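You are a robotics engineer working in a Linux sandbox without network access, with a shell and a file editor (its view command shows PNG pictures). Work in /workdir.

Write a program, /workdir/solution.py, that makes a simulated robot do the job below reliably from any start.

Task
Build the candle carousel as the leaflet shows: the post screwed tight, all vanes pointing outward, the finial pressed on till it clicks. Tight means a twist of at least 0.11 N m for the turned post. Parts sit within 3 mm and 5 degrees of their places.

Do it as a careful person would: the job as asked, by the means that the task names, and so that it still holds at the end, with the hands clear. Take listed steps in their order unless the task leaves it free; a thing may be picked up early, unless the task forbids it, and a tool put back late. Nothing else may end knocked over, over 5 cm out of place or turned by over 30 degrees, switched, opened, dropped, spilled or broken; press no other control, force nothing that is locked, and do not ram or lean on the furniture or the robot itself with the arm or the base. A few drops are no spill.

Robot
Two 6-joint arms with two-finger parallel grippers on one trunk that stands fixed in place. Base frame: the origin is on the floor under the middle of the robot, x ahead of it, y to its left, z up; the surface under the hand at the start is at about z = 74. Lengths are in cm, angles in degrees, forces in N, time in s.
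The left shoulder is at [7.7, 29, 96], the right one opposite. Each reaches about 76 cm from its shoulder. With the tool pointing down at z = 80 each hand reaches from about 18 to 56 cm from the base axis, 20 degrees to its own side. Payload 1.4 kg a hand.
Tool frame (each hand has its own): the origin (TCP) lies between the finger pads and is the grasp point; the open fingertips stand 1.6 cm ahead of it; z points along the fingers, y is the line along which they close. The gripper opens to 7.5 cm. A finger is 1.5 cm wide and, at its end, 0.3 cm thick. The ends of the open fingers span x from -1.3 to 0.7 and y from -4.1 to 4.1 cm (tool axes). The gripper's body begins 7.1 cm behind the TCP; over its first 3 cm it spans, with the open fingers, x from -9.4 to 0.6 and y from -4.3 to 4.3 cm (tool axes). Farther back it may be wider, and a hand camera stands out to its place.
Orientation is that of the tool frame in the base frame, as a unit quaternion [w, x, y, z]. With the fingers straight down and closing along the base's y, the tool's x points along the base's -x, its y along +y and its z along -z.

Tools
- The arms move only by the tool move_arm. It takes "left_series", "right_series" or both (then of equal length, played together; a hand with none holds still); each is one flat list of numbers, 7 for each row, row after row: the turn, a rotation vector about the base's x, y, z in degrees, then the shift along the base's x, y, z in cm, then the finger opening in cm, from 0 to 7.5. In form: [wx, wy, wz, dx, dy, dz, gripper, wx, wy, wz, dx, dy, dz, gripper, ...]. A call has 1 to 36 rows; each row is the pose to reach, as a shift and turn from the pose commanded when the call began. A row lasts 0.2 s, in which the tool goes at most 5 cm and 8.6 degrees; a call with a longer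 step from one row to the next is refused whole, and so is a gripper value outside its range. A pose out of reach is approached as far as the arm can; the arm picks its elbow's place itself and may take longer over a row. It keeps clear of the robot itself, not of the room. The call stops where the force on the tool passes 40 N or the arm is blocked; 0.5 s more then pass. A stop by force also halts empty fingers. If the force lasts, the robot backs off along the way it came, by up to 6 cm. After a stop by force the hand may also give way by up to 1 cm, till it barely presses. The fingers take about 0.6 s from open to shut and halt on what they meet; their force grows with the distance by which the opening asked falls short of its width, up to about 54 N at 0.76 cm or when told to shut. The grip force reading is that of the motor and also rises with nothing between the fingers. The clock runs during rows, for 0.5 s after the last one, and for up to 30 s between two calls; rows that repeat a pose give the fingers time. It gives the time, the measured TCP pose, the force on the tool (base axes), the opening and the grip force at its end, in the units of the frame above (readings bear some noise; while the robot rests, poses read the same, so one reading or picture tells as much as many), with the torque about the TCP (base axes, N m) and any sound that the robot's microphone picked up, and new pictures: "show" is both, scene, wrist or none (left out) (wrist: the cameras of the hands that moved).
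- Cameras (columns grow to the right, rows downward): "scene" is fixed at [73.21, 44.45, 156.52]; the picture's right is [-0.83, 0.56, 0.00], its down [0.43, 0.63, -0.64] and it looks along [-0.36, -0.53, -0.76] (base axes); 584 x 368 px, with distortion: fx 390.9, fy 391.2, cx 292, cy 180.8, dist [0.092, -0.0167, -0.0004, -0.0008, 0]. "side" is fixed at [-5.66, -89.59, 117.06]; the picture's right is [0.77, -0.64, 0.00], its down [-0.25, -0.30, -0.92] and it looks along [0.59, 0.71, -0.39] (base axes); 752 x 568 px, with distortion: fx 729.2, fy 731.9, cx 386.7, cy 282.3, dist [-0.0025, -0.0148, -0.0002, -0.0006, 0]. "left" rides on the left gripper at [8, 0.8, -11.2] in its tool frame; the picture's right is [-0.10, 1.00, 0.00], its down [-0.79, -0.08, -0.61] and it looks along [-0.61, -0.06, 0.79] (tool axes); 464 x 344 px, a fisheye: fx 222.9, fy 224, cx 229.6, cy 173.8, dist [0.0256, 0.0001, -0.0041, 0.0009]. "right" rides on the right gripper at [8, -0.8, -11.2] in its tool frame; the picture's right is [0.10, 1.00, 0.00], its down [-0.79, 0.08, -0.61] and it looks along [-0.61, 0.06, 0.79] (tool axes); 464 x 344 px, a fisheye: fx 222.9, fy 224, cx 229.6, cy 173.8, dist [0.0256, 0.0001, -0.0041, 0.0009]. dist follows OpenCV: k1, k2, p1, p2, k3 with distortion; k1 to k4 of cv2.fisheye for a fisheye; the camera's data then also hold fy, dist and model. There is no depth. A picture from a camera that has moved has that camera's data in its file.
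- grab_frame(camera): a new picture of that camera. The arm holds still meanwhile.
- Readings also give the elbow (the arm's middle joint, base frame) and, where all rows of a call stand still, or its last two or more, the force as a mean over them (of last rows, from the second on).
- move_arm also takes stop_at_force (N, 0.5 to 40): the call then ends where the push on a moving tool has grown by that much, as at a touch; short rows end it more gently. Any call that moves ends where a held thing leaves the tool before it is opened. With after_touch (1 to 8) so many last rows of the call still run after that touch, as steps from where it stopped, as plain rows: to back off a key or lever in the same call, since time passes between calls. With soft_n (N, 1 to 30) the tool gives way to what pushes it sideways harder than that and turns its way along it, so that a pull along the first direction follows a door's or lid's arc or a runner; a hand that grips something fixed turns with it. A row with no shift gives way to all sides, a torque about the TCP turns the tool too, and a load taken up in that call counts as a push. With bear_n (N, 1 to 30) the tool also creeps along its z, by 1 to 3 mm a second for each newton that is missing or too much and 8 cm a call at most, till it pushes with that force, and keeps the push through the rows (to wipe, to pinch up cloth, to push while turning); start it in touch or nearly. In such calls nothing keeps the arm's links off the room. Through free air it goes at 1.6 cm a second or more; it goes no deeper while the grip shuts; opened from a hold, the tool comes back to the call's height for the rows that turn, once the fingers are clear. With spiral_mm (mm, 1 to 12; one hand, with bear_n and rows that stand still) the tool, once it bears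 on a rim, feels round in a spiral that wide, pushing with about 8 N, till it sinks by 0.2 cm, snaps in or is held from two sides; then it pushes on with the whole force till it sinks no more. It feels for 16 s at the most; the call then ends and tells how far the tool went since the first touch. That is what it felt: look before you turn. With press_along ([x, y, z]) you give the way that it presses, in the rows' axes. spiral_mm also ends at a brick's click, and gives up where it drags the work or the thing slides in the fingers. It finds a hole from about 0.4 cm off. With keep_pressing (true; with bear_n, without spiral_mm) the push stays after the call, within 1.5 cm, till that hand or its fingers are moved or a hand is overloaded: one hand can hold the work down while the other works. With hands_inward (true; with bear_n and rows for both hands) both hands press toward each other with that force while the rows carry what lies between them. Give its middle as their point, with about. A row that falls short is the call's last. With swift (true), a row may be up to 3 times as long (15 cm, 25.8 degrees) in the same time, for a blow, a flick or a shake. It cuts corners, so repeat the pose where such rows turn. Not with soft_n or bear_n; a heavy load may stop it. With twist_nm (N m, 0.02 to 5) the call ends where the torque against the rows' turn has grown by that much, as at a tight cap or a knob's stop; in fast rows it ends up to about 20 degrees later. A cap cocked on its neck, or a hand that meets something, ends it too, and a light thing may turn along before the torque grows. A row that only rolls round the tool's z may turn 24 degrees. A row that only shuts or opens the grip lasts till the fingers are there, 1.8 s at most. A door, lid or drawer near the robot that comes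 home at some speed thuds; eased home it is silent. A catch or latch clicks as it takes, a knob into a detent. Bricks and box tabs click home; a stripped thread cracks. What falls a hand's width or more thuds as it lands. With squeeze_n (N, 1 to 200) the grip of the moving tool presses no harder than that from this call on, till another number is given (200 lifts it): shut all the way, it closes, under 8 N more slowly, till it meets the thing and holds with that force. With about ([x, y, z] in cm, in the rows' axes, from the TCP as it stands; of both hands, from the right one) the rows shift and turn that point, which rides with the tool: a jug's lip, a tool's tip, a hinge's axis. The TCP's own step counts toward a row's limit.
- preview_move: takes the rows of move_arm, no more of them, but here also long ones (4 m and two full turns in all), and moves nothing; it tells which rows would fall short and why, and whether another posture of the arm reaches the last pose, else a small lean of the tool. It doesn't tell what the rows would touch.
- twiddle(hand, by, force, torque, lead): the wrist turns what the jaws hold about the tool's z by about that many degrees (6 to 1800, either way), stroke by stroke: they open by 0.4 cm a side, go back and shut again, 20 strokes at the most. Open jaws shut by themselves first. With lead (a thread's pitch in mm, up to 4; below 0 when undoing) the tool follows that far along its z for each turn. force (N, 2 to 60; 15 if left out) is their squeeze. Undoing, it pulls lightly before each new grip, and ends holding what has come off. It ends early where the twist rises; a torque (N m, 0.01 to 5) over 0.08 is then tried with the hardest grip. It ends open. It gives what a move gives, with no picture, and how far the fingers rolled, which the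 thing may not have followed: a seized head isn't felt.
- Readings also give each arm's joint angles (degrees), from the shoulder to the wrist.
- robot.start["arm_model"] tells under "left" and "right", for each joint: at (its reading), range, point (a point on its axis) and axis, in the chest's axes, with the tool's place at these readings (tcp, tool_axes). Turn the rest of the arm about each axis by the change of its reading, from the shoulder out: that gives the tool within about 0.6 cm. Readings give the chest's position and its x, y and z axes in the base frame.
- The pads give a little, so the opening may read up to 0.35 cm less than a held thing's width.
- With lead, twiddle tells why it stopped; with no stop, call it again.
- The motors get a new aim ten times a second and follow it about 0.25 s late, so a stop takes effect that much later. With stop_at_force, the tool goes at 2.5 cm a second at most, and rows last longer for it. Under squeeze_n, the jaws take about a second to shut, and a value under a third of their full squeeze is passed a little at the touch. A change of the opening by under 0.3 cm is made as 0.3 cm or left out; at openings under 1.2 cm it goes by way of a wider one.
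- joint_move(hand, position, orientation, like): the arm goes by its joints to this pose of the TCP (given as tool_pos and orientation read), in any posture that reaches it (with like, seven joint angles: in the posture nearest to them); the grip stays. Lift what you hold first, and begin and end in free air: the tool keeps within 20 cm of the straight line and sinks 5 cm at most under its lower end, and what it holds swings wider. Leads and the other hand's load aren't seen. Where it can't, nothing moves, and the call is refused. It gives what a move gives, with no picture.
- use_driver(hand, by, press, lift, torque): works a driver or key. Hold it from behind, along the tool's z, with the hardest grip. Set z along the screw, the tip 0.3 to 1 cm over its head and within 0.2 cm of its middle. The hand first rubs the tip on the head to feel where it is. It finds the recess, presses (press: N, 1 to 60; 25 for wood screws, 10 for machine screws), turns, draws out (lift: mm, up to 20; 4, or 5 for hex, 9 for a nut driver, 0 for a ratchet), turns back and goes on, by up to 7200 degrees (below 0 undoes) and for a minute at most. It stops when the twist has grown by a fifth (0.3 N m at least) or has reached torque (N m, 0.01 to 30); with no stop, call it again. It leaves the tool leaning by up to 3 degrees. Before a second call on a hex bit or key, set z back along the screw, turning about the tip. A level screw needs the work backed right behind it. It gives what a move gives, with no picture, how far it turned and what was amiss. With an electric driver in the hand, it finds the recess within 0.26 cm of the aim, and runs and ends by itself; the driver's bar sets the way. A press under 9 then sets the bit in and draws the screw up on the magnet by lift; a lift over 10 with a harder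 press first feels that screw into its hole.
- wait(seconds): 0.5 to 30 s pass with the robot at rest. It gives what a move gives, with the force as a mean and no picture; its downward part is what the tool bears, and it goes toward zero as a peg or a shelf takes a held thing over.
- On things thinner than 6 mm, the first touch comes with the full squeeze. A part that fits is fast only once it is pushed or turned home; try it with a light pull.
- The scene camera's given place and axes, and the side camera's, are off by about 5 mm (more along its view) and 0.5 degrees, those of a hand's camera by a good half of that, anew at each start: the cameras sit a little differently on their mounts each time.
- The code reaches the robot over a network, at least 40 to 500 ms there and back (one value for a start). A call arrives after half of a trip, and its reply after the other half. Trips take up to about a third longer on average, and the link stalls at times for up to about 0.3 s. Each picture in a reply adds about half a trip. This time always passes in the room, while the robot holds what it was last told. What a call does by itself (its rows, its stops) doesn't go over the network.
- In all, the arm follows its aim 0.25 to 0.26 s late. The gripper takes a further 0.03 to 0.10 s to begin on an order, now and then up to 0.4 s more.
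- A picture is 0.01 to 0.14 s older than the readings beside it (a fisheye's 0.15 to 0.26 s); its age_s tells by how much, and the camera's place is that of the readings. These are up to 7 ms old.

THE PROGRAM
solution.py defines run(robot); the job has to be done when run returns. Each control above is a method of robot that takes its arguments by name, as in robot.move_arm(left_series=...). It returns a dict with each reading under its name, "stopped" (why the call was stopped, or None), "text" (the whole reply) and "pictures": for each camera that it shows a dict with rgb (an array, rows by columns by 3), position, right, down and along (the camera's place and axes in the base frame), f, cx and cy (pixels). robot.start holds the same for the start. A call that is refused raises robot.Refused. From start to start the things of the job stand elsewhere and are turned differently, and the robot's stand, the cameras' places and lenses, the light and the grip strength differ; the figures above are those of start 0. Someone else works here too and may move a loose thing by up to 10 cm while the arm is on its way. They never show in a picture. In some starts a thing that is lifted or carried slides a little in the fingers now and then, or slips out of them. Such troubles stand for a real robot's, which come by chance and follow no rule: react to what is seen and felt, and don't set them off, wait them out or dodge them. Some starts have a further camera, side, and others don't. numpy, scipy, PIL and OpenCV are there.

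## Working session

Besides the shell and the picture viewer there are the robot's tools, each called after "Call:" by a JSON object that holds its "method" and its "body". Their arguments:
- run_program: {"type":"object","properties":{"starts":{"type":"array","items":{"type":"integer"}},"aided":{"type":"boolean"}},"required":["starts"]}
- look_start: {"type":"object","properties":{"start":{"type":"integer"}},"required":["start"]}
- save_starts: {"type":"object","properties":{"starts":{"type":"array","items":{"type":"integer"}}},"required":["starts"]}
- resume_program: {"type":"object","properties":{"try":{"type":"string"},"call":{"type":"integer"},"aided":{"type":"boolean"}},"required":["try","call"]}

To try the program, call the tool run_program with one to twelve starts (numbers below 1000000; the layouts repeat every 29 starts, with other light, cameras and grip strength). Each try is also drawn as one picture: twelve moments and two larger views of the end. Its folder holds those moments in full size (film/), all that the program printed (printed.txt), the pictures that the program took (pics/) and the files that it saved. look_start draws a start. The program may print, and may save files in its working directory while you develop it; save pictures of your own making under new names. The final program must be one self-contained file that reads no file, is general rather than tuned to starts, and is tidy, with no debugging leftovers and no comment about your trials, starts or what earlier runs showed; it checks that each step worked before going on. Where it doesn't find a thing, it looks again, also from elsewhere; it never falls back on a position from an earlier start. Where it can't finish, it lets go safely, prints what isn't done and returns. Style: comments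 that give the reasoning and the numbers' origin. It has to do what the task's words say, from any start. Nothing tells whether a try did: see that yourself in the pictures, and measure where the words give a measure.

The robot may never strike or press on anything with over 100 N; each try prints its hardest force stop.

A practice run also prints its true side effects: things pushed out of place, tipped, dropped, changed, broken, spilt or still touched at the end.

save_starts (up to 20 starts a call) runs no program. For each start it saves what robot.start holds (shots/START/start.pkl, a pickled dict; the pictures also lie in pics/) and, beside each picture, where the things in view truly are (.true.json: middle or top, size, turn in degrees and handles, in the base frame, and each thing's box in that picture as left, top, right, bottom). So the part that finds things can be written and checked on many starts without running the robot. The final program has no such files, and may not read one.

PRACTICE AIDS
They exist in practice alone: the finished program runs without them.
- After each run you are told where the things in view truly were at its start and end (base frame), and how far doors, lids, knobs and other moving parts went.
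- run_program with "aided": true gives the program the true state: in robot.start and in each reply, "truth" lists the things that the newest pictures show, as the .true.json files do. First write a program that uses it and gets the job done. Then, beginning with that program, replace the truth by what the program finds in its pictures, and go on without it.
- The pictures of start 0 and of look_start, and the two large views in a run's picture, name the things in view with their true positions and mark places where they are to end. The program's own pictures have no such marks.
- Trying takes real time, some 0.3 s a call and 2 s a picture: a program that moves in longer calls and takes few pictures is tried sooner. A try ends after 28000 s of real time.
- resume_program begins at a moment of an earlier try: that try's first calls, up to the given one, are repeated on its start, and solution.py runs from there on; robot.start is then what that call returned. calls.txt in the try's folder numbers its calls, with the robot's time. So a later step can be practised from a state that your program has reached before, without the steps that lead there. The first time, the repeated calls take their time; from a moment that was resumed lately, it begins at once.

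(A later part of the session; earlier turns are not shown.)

```bash
cd /workdir && ls && wc -l src/*.py && cat build.sh && cat dev/drop.py
```

```text
__pycache__
ba.py
ba0.pkl
ba1.pkl
ba2.pkl
build.sh
clean.py
core.py
ctx.py
dev
ed.py
gaps.py
k0.py
kin.py
lab.py
m
mdl.py
mont.py
mot.py
near.py
pics
plan_view.py
plot.py
pm.py
replay.py
runs
sh.py
shapefit.py
shots
shp.py
solution.py
src
start0
t1.py
t10.py
t100.py
t101.py
t102.py
t103.py
t104.py
t105.py
t11.py
t110.py
t111.py
t112.py
t113.py
t114.py
t115.py
t12.py
t13.py
t14.py
t2.py
t20.py
t21.py
t22.py
t23.py
t24.py
t25.py
t26.py
t27.py
t28.py
t3.py
t4.py
t40.py
t41.py
t42.py
t43.py
t44.py
t45.py
t5.py
t50.py
t51.py
t52.py
t53.py
t54.py
t55.py
t56.py
t57.py
t58.py
t59.py
t6.py
t60.py
t61.py
t62.py
t63.py
t64.py
t65.py
t66.py
t67.py
t68.py
t69.py
t7.py
t70.py
t71.py
t72.py
t8.py
t80.py
t9.py
t90.py
t91.py
t92.py
t93.py
t94.py
t95.py
t96.py
t97.py
t98.py
t99.py
tlog.py
truth.py
tt.py
v
vis0.py
watchpt.py
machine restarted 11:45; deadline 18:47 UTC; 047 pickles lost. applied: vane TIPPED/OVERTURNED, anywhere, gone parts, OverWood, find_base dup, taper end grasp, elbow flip
    10 src/00_header.py
   201 src/10_geometry.py
   129 src/20_kinematics.py
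   135 src/30_arm.py
   227 src/40_shapes.py
   288 src/50_vision.py
   275 src/55_search.py
   306 src/60_cell.py
   183 src/70_survey.py
   142 src/75_grasps.py
   403 src/80_hands.py
   141 src/85_fit.py
   122 src/87_turn.py
   318 src/90_job.py
  2880 total
#!/bin/bash
# usage: build.sh [devfile]  -> core.py (all of src), solution.py (core + devfile)
cd /workdir; cat src/*.py > core.py; cp core.py solution.py
if [ -n "$1" ]; then cat dev/common.py >> solution.py; cat dev/$1.py >> solution.py; fi
python3 -c "import ast;ast.parse(open('solution.py').read())"
cat core.py dev/common.py > lab.py
START = int(os.getcwd().split('start')[-1]) if 'start' in os.getcwd() else 0
RNG = np.random.default_rng(START)
LEFT = dict(base=0, post=1, socket=2, taper=3, hub=1, vane=2, finial=1) if START % 2 else dict(base=0, post=0, socket=1, taper=1, hub=0, vane=6, finial=1)
def chance(kind):
    return (LEFT[kind] > 0) * dict(base=0, post=.15, socket=.4, taper=.5, hub=.3, vane=.3, finial=.4)[kind]
_send = Cell.send
def send(self, arm, aims, **options):
    caller = sys._getframe(2).f_code.co_name
    if arm.held is not None and caller == 'travel' and len(aims) > 12 and RNG.random() < chance(arm.held.kind):
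        LEFT[arm.held.kind] -= 1
        rows = arm.rows(aims); k = int(RNG.integers(2, min(len(rows) - 4, 32)))
        s = arm.series(rows[:k + 3]); key = arm.name + '_series'; a = np.array(s[key]).reshape(-1, 7); a[k:, 6] = min(arm.gap + 1.2, 7.5)
        self.note(self.robot.move_arm(**{**s, key: a.ravel().tolist()})); self.renew_aim(arm)
        trace('DROP', arm.held.kind, arm.name, k, len(rows), moved(inverse(self.bench.pose), arm.frames(rows[k - 1])[-1][None, :3, 3])[0])
        self.retreat(arm, 2 * UP)
        raise Stopped('dropped %d' % self.robot.n)
    return _send(self, arm, aims, **options)
Cell.send = send
_make_out = Survey.make_out
def make_out(self, low, high, first):
    blob = None
    if not first:
        log = getattr(self, 'log', None); self.log = None; self.box = low, high; self.truth = self.robot.truth; dump(self, 'k%d.pkl' % self.robot.n); self.log = log
    hints = _make_out(self, low, high, first)
    if not first and not self.missing(): os.remove('k%d.pkl' % self.robot.n)
    return hints
Survey.make_out = make_out
_recover = Survey.recover
def recover(self, centre=None, kinds=COUNTS):
    try:
        _recover(self, centre, kinds)
    except Failed as e:
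        if 'not found' not in str(e) or sys._getframe(1).f_code.co_name != 'step' or getattr(self, 'once', None) != str(e):
            if sys._getframe(1).f_code.co_name == 'step': self.once = str(e)
            raise
        self.once = None
        truth = self.robot.grab_frame(camera='scene').get('truth') or []
        trace('GONE', self.missing()); json.dump(truth, open('gone%d.json' % self.robot.n, 'w'))
        for kind in self.missing():
            if kind not in ('socket', 'taper', 'vane'): raise KeyboardInterrupt
            COUNTS[kind] -= 1
Survey.recover = recover
_loose = Job.loose
Job.loose = lambda self: [t for t in _loose(self) if not (t.kind == 'taper' and COUNTS['socket'] <= sum(p.kind == 'taper' and p.host is not None for p in self.parts))]
STAGED = {'socket': START % 2, 'taper': 1}
_fit = Job.fit
def fit(self, part):
    if part.kind == 'socket' and STAGED['socket'] and part.tilt < 5 and part.in_hand is None:
        STAGED['socket'] = 0; self.current = part
        T, hx, hy, h = RACKS[(2, 2, 1, 0)[START // 2 % 4]]
        for y in RNG.permutation([-7.2, 0, 7.2] if hy < 14 else [-10.4, -5.2, 0, 5.2]):
            poses = self.bench.pose @ T @ shift(RNG.uniform(-.6, .6), y + RNG.uniform(-.6, .6), h) @ ROUND
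            g = GRASPS['socket']
            if any(np.isfinite(self.rate(a, poses, g, np.flatnonzero(g.fits), self.obstacles(but=[part]))).any() for a in self.arms):
                with suppress(Lost): self.put_down(self.fetch(part, poses, LIFT), poses)
                trace('STAGED socket', part.middle); self.forget(part); return
    if part.kind == 'taper' and STAGED['taper'] and part.tilt > 80 and part.in_hand is None:
        STAGED['taper'] = 0; g = GRASPS['taper']; cost = g.cost.copy(); g.cost[g.width < 6] += 30
        try: trace('STAGED taper'); return self.move_aside(part, self.seats_at_site('taper'))
        finally: g.cost[:] = cost
    return _fit(self, part)
Job.fit = fit
import json
def run(robot):
    robot = Tap(robot); trace.robot = robot; c = Job(robot)
    import builtins; say = builtins.print
    globals()['print'] = lambda *a: None if a[0] == 'Setback:' else say(*a)
    try: finish(c)
    except KeyboardInterrupt: print('GONE', c.missing())
```

```bash
cd /workdir && ./build.sh drop && cat dev/common.py && cat src/90_job.py
```

```text
import pickle, time, sys, os
np.set_printoptions(precision=2, suppress=True, linewidth=170)
class Tap:
    def __init__(s, robot): s.r, s.start, s.n, s.Refused, s.log, s.truth = robot, robot.start, 0, robot.Refused, [], robot.start.get('truth')
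    def __getattr__(s, k):
        f = getattr(s.r, k)
        def g(**kw):
            r = f(**kw); s.n += 1; s.truth = r.get('truth') or s.truth
            s.log.append((s.n, k, kw, {a: b for a, b in r.items() if a not in ('pictures', 'truth')}))
            return r
        return g
class Pk(pickle.Pickler):
    def persistent_id(s, o):
        if isinstance(o, Tap): return 'robot'
        if isinstance(o, Shape): return 'S' + [k for k, v in SHAPES.items() if v is o][0]
        if isinstance(o, type) and o.__name__ in ('Arm', 'View', 'Thing', 'Bench', 'Solids', 'Survey', 'Job', 'Hands', 'Fitter', 'Cell', 'Grasps') : return 'C' + o.__name__
class Un(pickle.Unpickler):
    robot = None
    def persistent_load(s, k): return s.robot if k == 'robot' else SHAPES[k[1:]] if k[0] == 'S' else globals()[k[1:]]
def dump(o, fn):
    with open(fn, 'wb') as f: Pk(f).dump(o)
def undump(fn, robot=None):
    u = Un(open(fn, 'rb')); u.robot = robot; return u.load()
def overlay(view, things, z=2, col=(0, 255, 0)):
    im = cv2.resize(view.image, None, fx=z, fy=z, interpolation=cv2.INTER_CUBIC); im = (255 * (im / 255.) ** .8).astype(np.uint8)
    scene = Solids.join(t.solids() for t in things)
    for t in things:
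        for p in view.outline(t, scene)[1]: cv2.circle(im, (int((p[0] + .5) * z * 16 - 8), int((p[1] + .5) * z * 16 - 8)), 14, col, -1, cv2.LINE_AA, 4)
    return im
def sheet(ims, cols, fn='/workdir/v/a.png'):
    ims = list(ims)
    while len(ims) % cols: ims.append(ims[0] * 0)
    cv2.imwrite(fn, np.vstack([np.hstack(ims[j:j + cols]) for j in range(0, len(ims), cols)])[..., ::-1])
def crop(view, t, things, cm=3.5, size=300, draw=True, point=None):
    P = moved(inverse(view.pose), (t.middle if point is None else point)[None]); u, v = view.project(P)[0]; h = cm * view.focal[0] / norm(P[0]); z = size / (2 * h)
    M = np.array([[z, 0, size / 2 - z * u], [0, z, size / 2 - z * v]]); im = cv2.warpAffine(view.image, M, (size, size), flags=cv2.INTER_CUBIC)
    im = (255 * (im / 255.) ** .75).astype(np.uint8); scene = Solids.join(o.solids() for o in things)
    for o in (things if draw == 'all' else [t] if draw else []):
        for p in view.outline(o, scene)[1]:
            q = M @ np.r_[p, 1]
            if 0 <= q[0] < size and 0 <= q[1] < size: cv2.circle(im, (int(q[0] * 16), int(q[1] * 16)), 18, (0, 255, 0), -1, cv2.LINE_AA, 4)
    return im

T0 = time.time()
class Trace:
    robot = None; f = None
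    def __call__(s, *a):
        line = ' '.join(str(x) for x in a).replace('array', '').replace('np.float64', '')
        if s.robot is None: return print(line)
        s.f = s.f or open('trace.txt', 'w')
        s.f.write(f'[{s.robot.n} {time.time() - T0:.0f}s] {line}\n'); s.f.flush()
trace = Trace()
View.fix = np.eye(4)

def save(c, name):
    c.calls = c.robot.n; c.log = c.robot.log; dump(c, name + '.pkl'); trace('SAVED', name, c.calls)
def resume(robot, fn):
    robot = Tap(robot); trace.robot = robot; c = undump('/workdir/runs/' + fn + '.pkl', robot); robot.n = c.calls; c.note(robot.start); return c
def said(r, *skip):
    known = ('time', 'left_', 'right_', 'chest', 'left joints', 'right joints', 'taken', 'stops so far')
    return ' | '.join(l for l in r['text'].split('\n') if not l.startswith(known) and 'truth' not in l[:8])[:400]
SHOTS = []; DUMP = False
def shot(c, t, cm=3.0, point=None):
    for v in c.views: SHOTS.append(crop(v, t, c.things(), cm, 260, 'all', point))
    os.makedirs('shots', exist_ok=True); sheet(SHOTS[-len(c.views):], len(c.views), 'shots/%d.jpg' % c.robot.n); del SHOTS[:]
    if DUMP:
        r = c.robot; log = getattr(c, 'log', None); c.log = None; os.makedirs('m', exist_ok=True); dump(c, 'm/%d.pkl' % r.n); c.log = log
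Arm.strain = np.zeros(6)
Thing.host = Thing.seat = None
def probe(c,part,host,seats,entry,tip,pushes,deeper=0.,dip=.5):
    arm=c.fetch(part,host.pose@seats,entry+1.3); save(c,'got')
    seat,eyes=c.present(arm,host,seats,entry,tip)
    def state(tag,r):
        trace(tag,numbers(inverse(host.pose@seat)@part.pose),r[arm.name+'_ft_force'],arm.gap,said(r))
    at=lambda h: host.pose@seat@shift(z=h)@inverse(part.in_hand)
    for attempt in range(4):
        r=c.glide(arm,at(entry-dip),0.15,learn=False); state('dip',r)
        c.expect(eyes,{t:t.doubt/4 for t in [part]+host.line()},(5,3,2,2)); state('seen',r); shot(c,part,3,moved(part.pose,tip[None])[0])
        if (inverse(host.pose@seat)@part.pose)[2,3]<entry-.2: break
        c.glide(arm,at(entry+.3),0.2); c.line_up(arm,eyes,host,seat,entry+.25,tip)
    else: raise Failed('no entry')
    for push in pushes:
        if np.hypot(*(inverse(host.pose@seat)@part.pose)[:2,3])>.5: raise Failed('slipped')
        r=c.glide(arm,at(-deeper if not push else min(0,(inverse(host.pose@seat)@part.pose)[2,3])),0.15,learn=False,push=push); state(push,r)
    r=c.glide(arm,arm.pose,learn=False); state('relax',r)
    c.let_go(arm,GRASPS[part.kind].opening[arm.grasp])
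    c.expect(eyes,{part:LYING/3,**{t:t.doubt/4 for t in host.line()}},(5,3,2,2)); state('seen',r); shot(c,part,3,moved(part.pose,tip[None])[0])
    part.host,part.seat=host,inverse(host.pose)@part.pose
    return seat
Thing.anchor = None
def upgrade(c):
    for a in c.arms:
        if a.lead[1,1]>1.0: a.lead=np.array([-FRICTION,FRICTION])
    for t in c.parts:
        if t.kind=='taper' and t.host is None and t.in_hand is None:
            S=c.bench.pose@TAPER_RACK_SEATS; t.pose=t.anchor=S[np.argmin(norm(S[:,:3,3]-t.pose[:3,3]))]
        if t.host and t.anchor is None and t.kind!='hub':
            if t.kind=='socket': t.seat=frame(t.seat[:3,0],UP,(BASE_HOLES@shift(z=-DISH))[np.argmin(norm(BASE_HOLES[:,:3,3]-t.seat[:3,3])),:3,3])
            t.anchor=t.seat
    carry_along(c.parts)
Arm.trail = np.zeros((0, 6))
Arm.grasp_spoilt = Arm.adrift = False; Cell.clicked = False
import traceback
def save_step(c):
    save_step.k = getattr(save_step, 'k', 0) + 1
    v = c.views; c.views = v[-2:]; c.calls = c.robot.n; c.log = []; dump(c, 's%d.pkl' % c.calls); c.views = v
    trace('STEP', c.calls, 'cpu %.0f' % time.process_time(), 'fitted', sum(t.host is not None for t in c.parts))
def trace_failure(c, e):
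    trace('FAILURE', repr(e), ' < '.join(f.name for f in traceback.extract_tb(e.__traceback__)[::-1]))
    if not isinstance(e, Failed): trace(traceback.format_exc())
    c.calls = c.robot.n; c.log = c.robot.log[-60:]; v = getattr(c, 'views', []); c.views = v[-6:]; dump(c, 'f%d.pkl' % c.calls); c.views = v
def finish(c):
    try:
        failure = c.work(); c.stand_clear(); trace('END', failure, 'cpu %.0f' % time.process_time()); print('END', failure, 'calls', c.robot.n, 'cpu %.0f' % time.process_time())
    except Exception as e:
        trace_failure(c, e); print('CRASH', traceback.format_exc()[-600:])
    c.log = c.robot.log; c.views = c.views[-6:]; dump(c, 'end.pkl')
    if c.robot.truth:
        import json; json.dump(c.robot.grab_frame(camera='scene').get('truth'), open('truth.json', 'w'))
Thing.leaflet = None; Thing.furniture = Bench.furniture
Thing.height_of = Bench.height_of; Thing.leaflet = shift(42, -22)
Cell.tries = {}


# ---------------------------------------------------------------------------------------------
# The job, in the leaflet's order.
# ---------------------------------------------------------------------------------------------

ORDER = ("post", "socket", "taper", "hub", "vane", "finial")


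class Job(Fitter):
    base_set = post_tight = holes_known = checked = False
    unsure = False      # whether what is built has to be looked over before going on
    current = None      # the part in work
    blocked = None      # a part that no hand could get at

    def choose_site(self):
        """Between the racks, where both hands reach and one can stand upright over the post."""
        points = moved(self.bench.pose, box(np.arange(7, 22, 0.5), np.arange(-12, 12, 0.5), (0,)))
        points = points[self.bench.solids().clearance(spheres(points + UP)[:, None], 15) > 10.3]
        near, far = np.sort(cdist(points[:, :2], [(6, 30), (6, -30)])).T
        overhang = np.maximum(10.5 - moved(inverse(self.bench.pose), points)[:, 0], 0)
        cost = np.maximum(near - 42, 0) + 0.15 * np.abs(far - 44) + 0.3 * overhang + np.maximum(33 - points[:, 0], 0)
        self.site = points[np.argmin(cost)]

    def seats_at_site(self, kind):
        """The poses in which a part of this kind may come to sit, before the base is there."""
        hub = BASE_TOP + POST_SHOULDER
        seat = {"base": shift(), "post": shift(z=BASE_TOP), "socket": BASE_HOLES @ shift(z=-DISH),
                "taper": BASE_HOLES @ shift(z=CUP_FLOOR - DISH), "hub": shift(z=hub), "vane": shift(z=hub) @ HUB_HOLES,
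                "finial": shift(z=hub + HUB_BOSS)}[kind]
        return shift(*self.site) @ (seat[..., None, :, :] @ ROUND).reshape(-1, 4, 4)

    def set_base(self):
        """Clear the site and the base's top, and bring the base there by its stud."""
        self.current, seats = self.the("base"), self.seats_at_site("base")
        in_the_way = [t for t in self.loose() if norm((moved(t.pose, t.shape.marks) - self.site)[:, :2]).min() < 12
                      or norm((t.middle - self.current.middle)[:2]) < 8]
        if in_the_way and self.current.in_hand is None:
            part = min(in_the_way, key=lambda t: (t.tries, -t.middle[2]))
            return self.move_aside(part, self.seats_at_site(part.kind))
        self.put_down(self.fetch(self.current, seats, LIFT), seats)
        self.base_set = True

    def find_holes(self):
        """The base may have turned along as the post came tight."""
        base = self.the("base")
        points, known = moved(base.pose, circle(norm(BASE_HOLES[0, :2, 3]), BASE_TOP + 0.1, 12)), np.zeros((12, 3, 3))
        eyes = [arm for arm in self.arms if self.viewpoint(arm, points, known, (16, 26), self.the("post").solids())]
        if not eyes:
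            raise Failed("no view of the base's holes")
        self.look(eyes, {base: STANDING})
        turn_to_holes(self.views, base)
        self.expect(eyes, {base: STANDING / 2})
        self.holes_known = True

    def places(self, kind, turns=ROUND):
        """The free places for a part of this kind, each as a host and a seat in that."""
        host, height = {"post": ("base", BASE_TOP + THREAD), "socket": ("base", -DISH), "taper": ("socket", CUP_FLOOR),
                        "hub": ("post", POST_SHOULDER), "vane": ("hub", 0), "finial": ("hub", HUB_BOSS)}[kind]
        hosts = [t for t in self.built() if t.kind == host]
        if kind in ("socket", "vane"):
            holes = [(t, hole) for t in hosts for hole in self.free_holes(t)]
        else:
            holes = [(t, np.eye(4)) for t in hosts if not any(p.host is t and p.kind == kind for p in self.parts)]
        turns = turns[:1] if kind == "vane" else turns
        return [(t, hole @ shift(z=height) @ turned) for t, hole in holes for turned in turns]

    def fit(self, part):
        self.current, rise = part, ENTRY[part.kind] + HOVER

        def poses():
            return np.array([host.pose @ seat for host, seat in self.places(part.kind)])

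        if part.kind == "vane":
            arm = self.fetch(part, self.the("hub").pose @ ROUND @ HUB_HOLES[0], rise, self.spin_for)
        else:
            arm = self.fetch(part, poses(), rise)
        host, seat = self.places(part.kind)[self.best_of(arm, poses(), rise)]
        self.clicked = False
        self.enter(arm, host, seat)
        for push in (9, 15) * (part.kind == "finial"):
            if not self.clicked:
                self.sink(arm, host, seat, push)
        self.leave(arm, host, seat)

    def tighten(self, post):
        self.current, post.anchor = post, None
        self.screw(post)
        if post.seat[2, 3] > BASE_TOP + 0.8 * THREAD:
            raise Failed("the post is stiff before it is down")
        post.seat = post.anchor = shift(z=BASE_TOP)
        carry_along(self.parts)
        self.post_tight = True

    def hemmed_in(self):
        """The loose parts that would be hard to get at under the vanes."""
        near = [t for t in self.loose() if t.in_hand is None and t.tries < 3 and norm((t.middle - self.site)[:2]) < 32]
        return [t for t in near if self.picks(t, more=[self.wheel_to_come(t)]).min() > self.picks(t).min() + HOP]

    # ----- checking, and getting over mishaps -----

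    def built(self):
        return [t for t in self.parts if t.line()[-1].kind == "base"]

    def turns(self):
        """Guesses at the turn of the base and hub: their holes on dark spots, which leaves 4 or 6 ways."""
        guesses = []
        for thing in (t for t in self.built() if t.kind in ("base", "hub")):
            probe = Thing(thing.kind, thing.pose)
            turn_to_holes(self.views, probe)
            name, pose = ("seat", inverse(thing.host.pose) @ probe.pose) if thing.host else ("pose", probe.pose)
            guesses += [[(thing, name, pose @ turn(Z, yaw))] for yaw in range(0, 360, 60 if thing.host else 90)]
        return guesses

    def find_base(self):
        """The base has been moved; what is fitted to it has gone along."""
        base = self.the("base")
        was = base.pose
        base.pose = shift(z=-TABLE) @ was       # out of the way of the search
        carry_along(self.parts)
        self.parts.remove(base)
        try:
            self.recover(was[:3, 3], ["base"])
        finally:
            base.pose = next((t.pose for t in self.parts if t.kind == "base"), was)
            self.parts = [t for t in self.parts if t.kind != "base"] + [base]
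            carry_along(self.parts)
        if len(self.built()) > 1:
            self.site = base.pose[:3, 3]
        self.base_set &= norm(base.pose[:3, 3] - self.site) < 2 and base.tilt < 1

    def find_seated(self):
        """A part that is missing may sit in its place after all."""
        for kind in ORDER:
            for host, seat in self.places(kind, ROUND[:1]) * (kind in self.missing()):
                part = Thing(kind, host.pose @ seat)
                share = settle(self.views, part, self.things())
                trace("seated?", kind, round(share, 2), numbers(inverse(host.pose @ seat) @ part.pose))
                if share > 0.5 and norm((part.pose - host.pose @ seat)[:3, 3]) < 0.4 and kind in self.missing():
                    part.host, part.seat = host, inverse(host.pose) @ part.pose
                    self.parts.append(part)

    def inspect(self):
        """Look what is built over from all sides. A part that isn't seen in its place counts as loose
        again, if it is found elsewhere."""
        for _ in range(2):
            built, self.views = self.built(), []
            points = np.vstack([moved(t.pose, spread(t.shape.halo, 12 if t.kind == "base" else 3)) for t in built])
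            self.sweep(points, np.zeros((len(points), 3, 3)), 3, (18, 30))
            if not self.views:
                raise Failed("no view of the carousel")
            for _ in range(2):
                shares = self.match(self.views, {t: t.doubt for t in built}, (9, 6, 4, 3, 2), self.turns())
            trace("inspect", [(t.kind, shares[t] and round(shares[t], 2)) for t in built])
            if not below(shares[self.the("base")], 0.45):
                break
            self.find_base()
        gone = [t for t in built if any(below(shares[h], ABSENT) for h in t.line()
                                        if h.kind != "base" and not (h.kind == "post" and self.post_tight))]
        self.parts = [t for t in self.parts if t not in gone]
        self.find_seated()
        with suppress(Failed):
            self.recover(self.the("base").middle if gone else self.last_seen)
        for thing in gone:
            if thing.kind in self.missing() and thing.host in self.parts + gone:
                self.parts.append(thing)
        self.unsure = False

    def forget(self, part):
        """A part isn't where it was thought to be."""
        if part.host or part.kind == "base":
            self.unsure = True
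        elif part in self.parts:
            self.parts.remove(part)
            self.last_seen, self.tries[part.kind] = part.middle, part.tries

    def regroup(self, failure):
        """Get the hands out of what they were doing, and note what has to be found again."""
        part, lost = self.current, failure.part if isinstance(failure, Lost) else None
        self.current = None
        if part is not None:
            part.tries += 1
        if lost is not None and lost.in_hand is None:
            self.forget(lost)
        self.holes_known &= any(t.kind == "socket" and t.host for t in self.parts)
        self.unsure |= self.base_set and any(norm((a.pose[:3, 3] - self.site)[:2]) < 13 for a in self.arms)
        for arm in self.arms:
            held = arm.held
            if held is not None:
                self.shut(arm, GRASPS[held.kind].squeeze)
                if arm.gap < EMPTY:
                    held.in_hand = held.anchor = arm.held = None
                    if held.kind == "base":
                        held.pose = frame(held.pose[:3, 0], UP, np.r_[held.pose[:2, 3], TABLE])
                    self.forget(held)
                elif held is lost or held.tries % 2 == 0 or not self.base_set or not GRASPS[held.kind].fits[arm.grasp]:
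                    arm.grasp_spoilt = held.kind != "base"
            with suppress(Failed):
                if arm.held is not None:
                    self.retreat(arm, LIFT * UP)
                elif arm.grip == 0 or self.obstacles(arm).clearance(carried(arm.pose, hand_spheres(arm.gap))) < 0.8:
                    self.let_go(arm, arm.gap + 1.2 * (arm.grip == 0))
        if isinstance(failure, Blocked):
            self.blocked = failure.part

    def unblock(self, part):
        """If loose parts close by keep the hands from a part, move away the one that does so most."""
        points = spheres(moved(part.pose, part.shape.marks))
        near = sorted((t for t in self.loose() if t is not part and t.solids().clearance(points, 15) < 14),
                      key=lambda t: t.solids().clearance(points, 15) + 3 * t.tries)

        def ways(without):
            slews = (0,) if part.tilt < 20 else (0, 30, -30)
            return sum(np.isfinite(self.picks(part, slew, without)).sum() for slew in slews)

        if near and ways(near) > ways([]):
            neighbour = max(near[:4], key=lambda t: ways([t]) / (1 + 9 * t.tries))
            self.move_aside(neighbour, self.seats_at_site(neighbour.kind))

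    # ----- the whole -----

    def loose(self):
        return [t for kind in ORDER for t in self.parts if t.kind == kind and not t.host]

    def step(self):
        """Do the next thing that isn't done. Tells whether there was one."""
        self.current, loose = None, self.loose()
        spoilt = [arm for arm in self.arms if arm.held is not None and arm.grasp_spoilt]
        adrift = [arm for arm in self.arms if arm.adrift]
        if adrift:      # the joint move was refused where it stood
            with suppress(Failed):
                self.rest(adrift[0])
            self.renew_aim(adrift[0])
            if adrift[0].adrift:
                raise Failed(f"the {adrift[0].name} arm's commanded pose is unknown")
        elif self.site is None:
            self.survey()
            self.choose_site()
        elif self.unsure and self.the("base").in_hand is None:
            self.inspect()
        elif self.missing():
            self.unsure = self.base_set     # should it not be found on the bench, it may be on the carousel
            self.recover(self.last_seen)
            self.unsure = False
        elif spoilt:
            self.current = spoilt[0].held
            self.put_down(spoilt[0])
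        elif self.blocked:
            part, self.blocked = self.blocked, None
            self.unblock(part)
        elif not self.base_set:
            self.set_base()
        elif self.the("post").host and not self.post_tight:
            self.tighten(self.the("post"))
        elif self.post_tight and not self.holes_known:
            self.find_holes()
        elif loose and loose[0].kind == "vane" and not self.wheel() and (hemmed_in := self.hemmed_in()):
            self.move_aside(hemmed_in[0], self.seats_at_site(hemmed_in[0].kind))
        elif loose:     # of its kind: one in a hand or on the carousel, else the least troublesome, else the topmost
            self.fit(min((t for t in loose if t.kind == loose[0].kind), key=lambda t: (
                t.in_hand is None, t.tries - 2 * (norm((t.middle - self.site)[:2]) < 10), -t.middle[2])))
        elif not self.clicked:
            self.current = self.the("finial")
            self.press(self.current)
        elif not self.checked:
            self.inspect()
            self.checked = not self.loose()
        else:
            return False
        return True

    def work(self):
        """Go through the steps. Returns None when all is done, else the failure that ended it."""
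        failure, failures = None, []
        for _ in range(200):    # a job without setbacks has about 30 steps
            try:
                if failure:
                    self.regroup(failure)
                    failure = None
                if not self.step():
                    return None
                save_step(self)
            except Exception as error:      # whatever it was, the way on is to look again
                failure = error
                failures.append(str(error))
                print("Setback:", error)
                trace_failure(self, error)
                if len(failures) >= 40 or failures[-8:].count(str(error)) >= (4 if self.missing() else 7):
                    return error
        return Failed("the steps led in a circle")

    def stand_clear(self):
        """Put down whatever is held, and take both hands away."""
        with suppress(Exception):
            self.regroup(None)
        for arm in self.arms:
            if arm.held is not None and arm.held.kind != "base":
                with suppress(Exception):
                    self.put_down(arm)
            if arm.held is not None:
                with suppress(Exception):
                    self.glide(arm, shift(z=TABLE - moved(arm.held.pose, arm.held.shape.points)[:, 2].min()) @ arm.pose)
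                with suppress(Exception):
                    self.let_go(arm, arm.gap + 1.5)
        for arm in self.arms * 2:       # twice, as one may be in the other's way
            with suppress(Exception):
                self.rest(arm)


def run(robot):
    job = Job(robot)
    failure = job.work()
    job.stand_clear()
    if failure is None:
        return print("The carousel is built.")
    undone = [t.kind for t in job.loose()] + job.missing()
    undone += ["screwing the post tight"] * (not job.post_tight) + ["the finial's click"] * (not job.clicked)
    print(f"Gave up because {failure}. Not done: {', '.join(undone) or 'the last check'}.")
```

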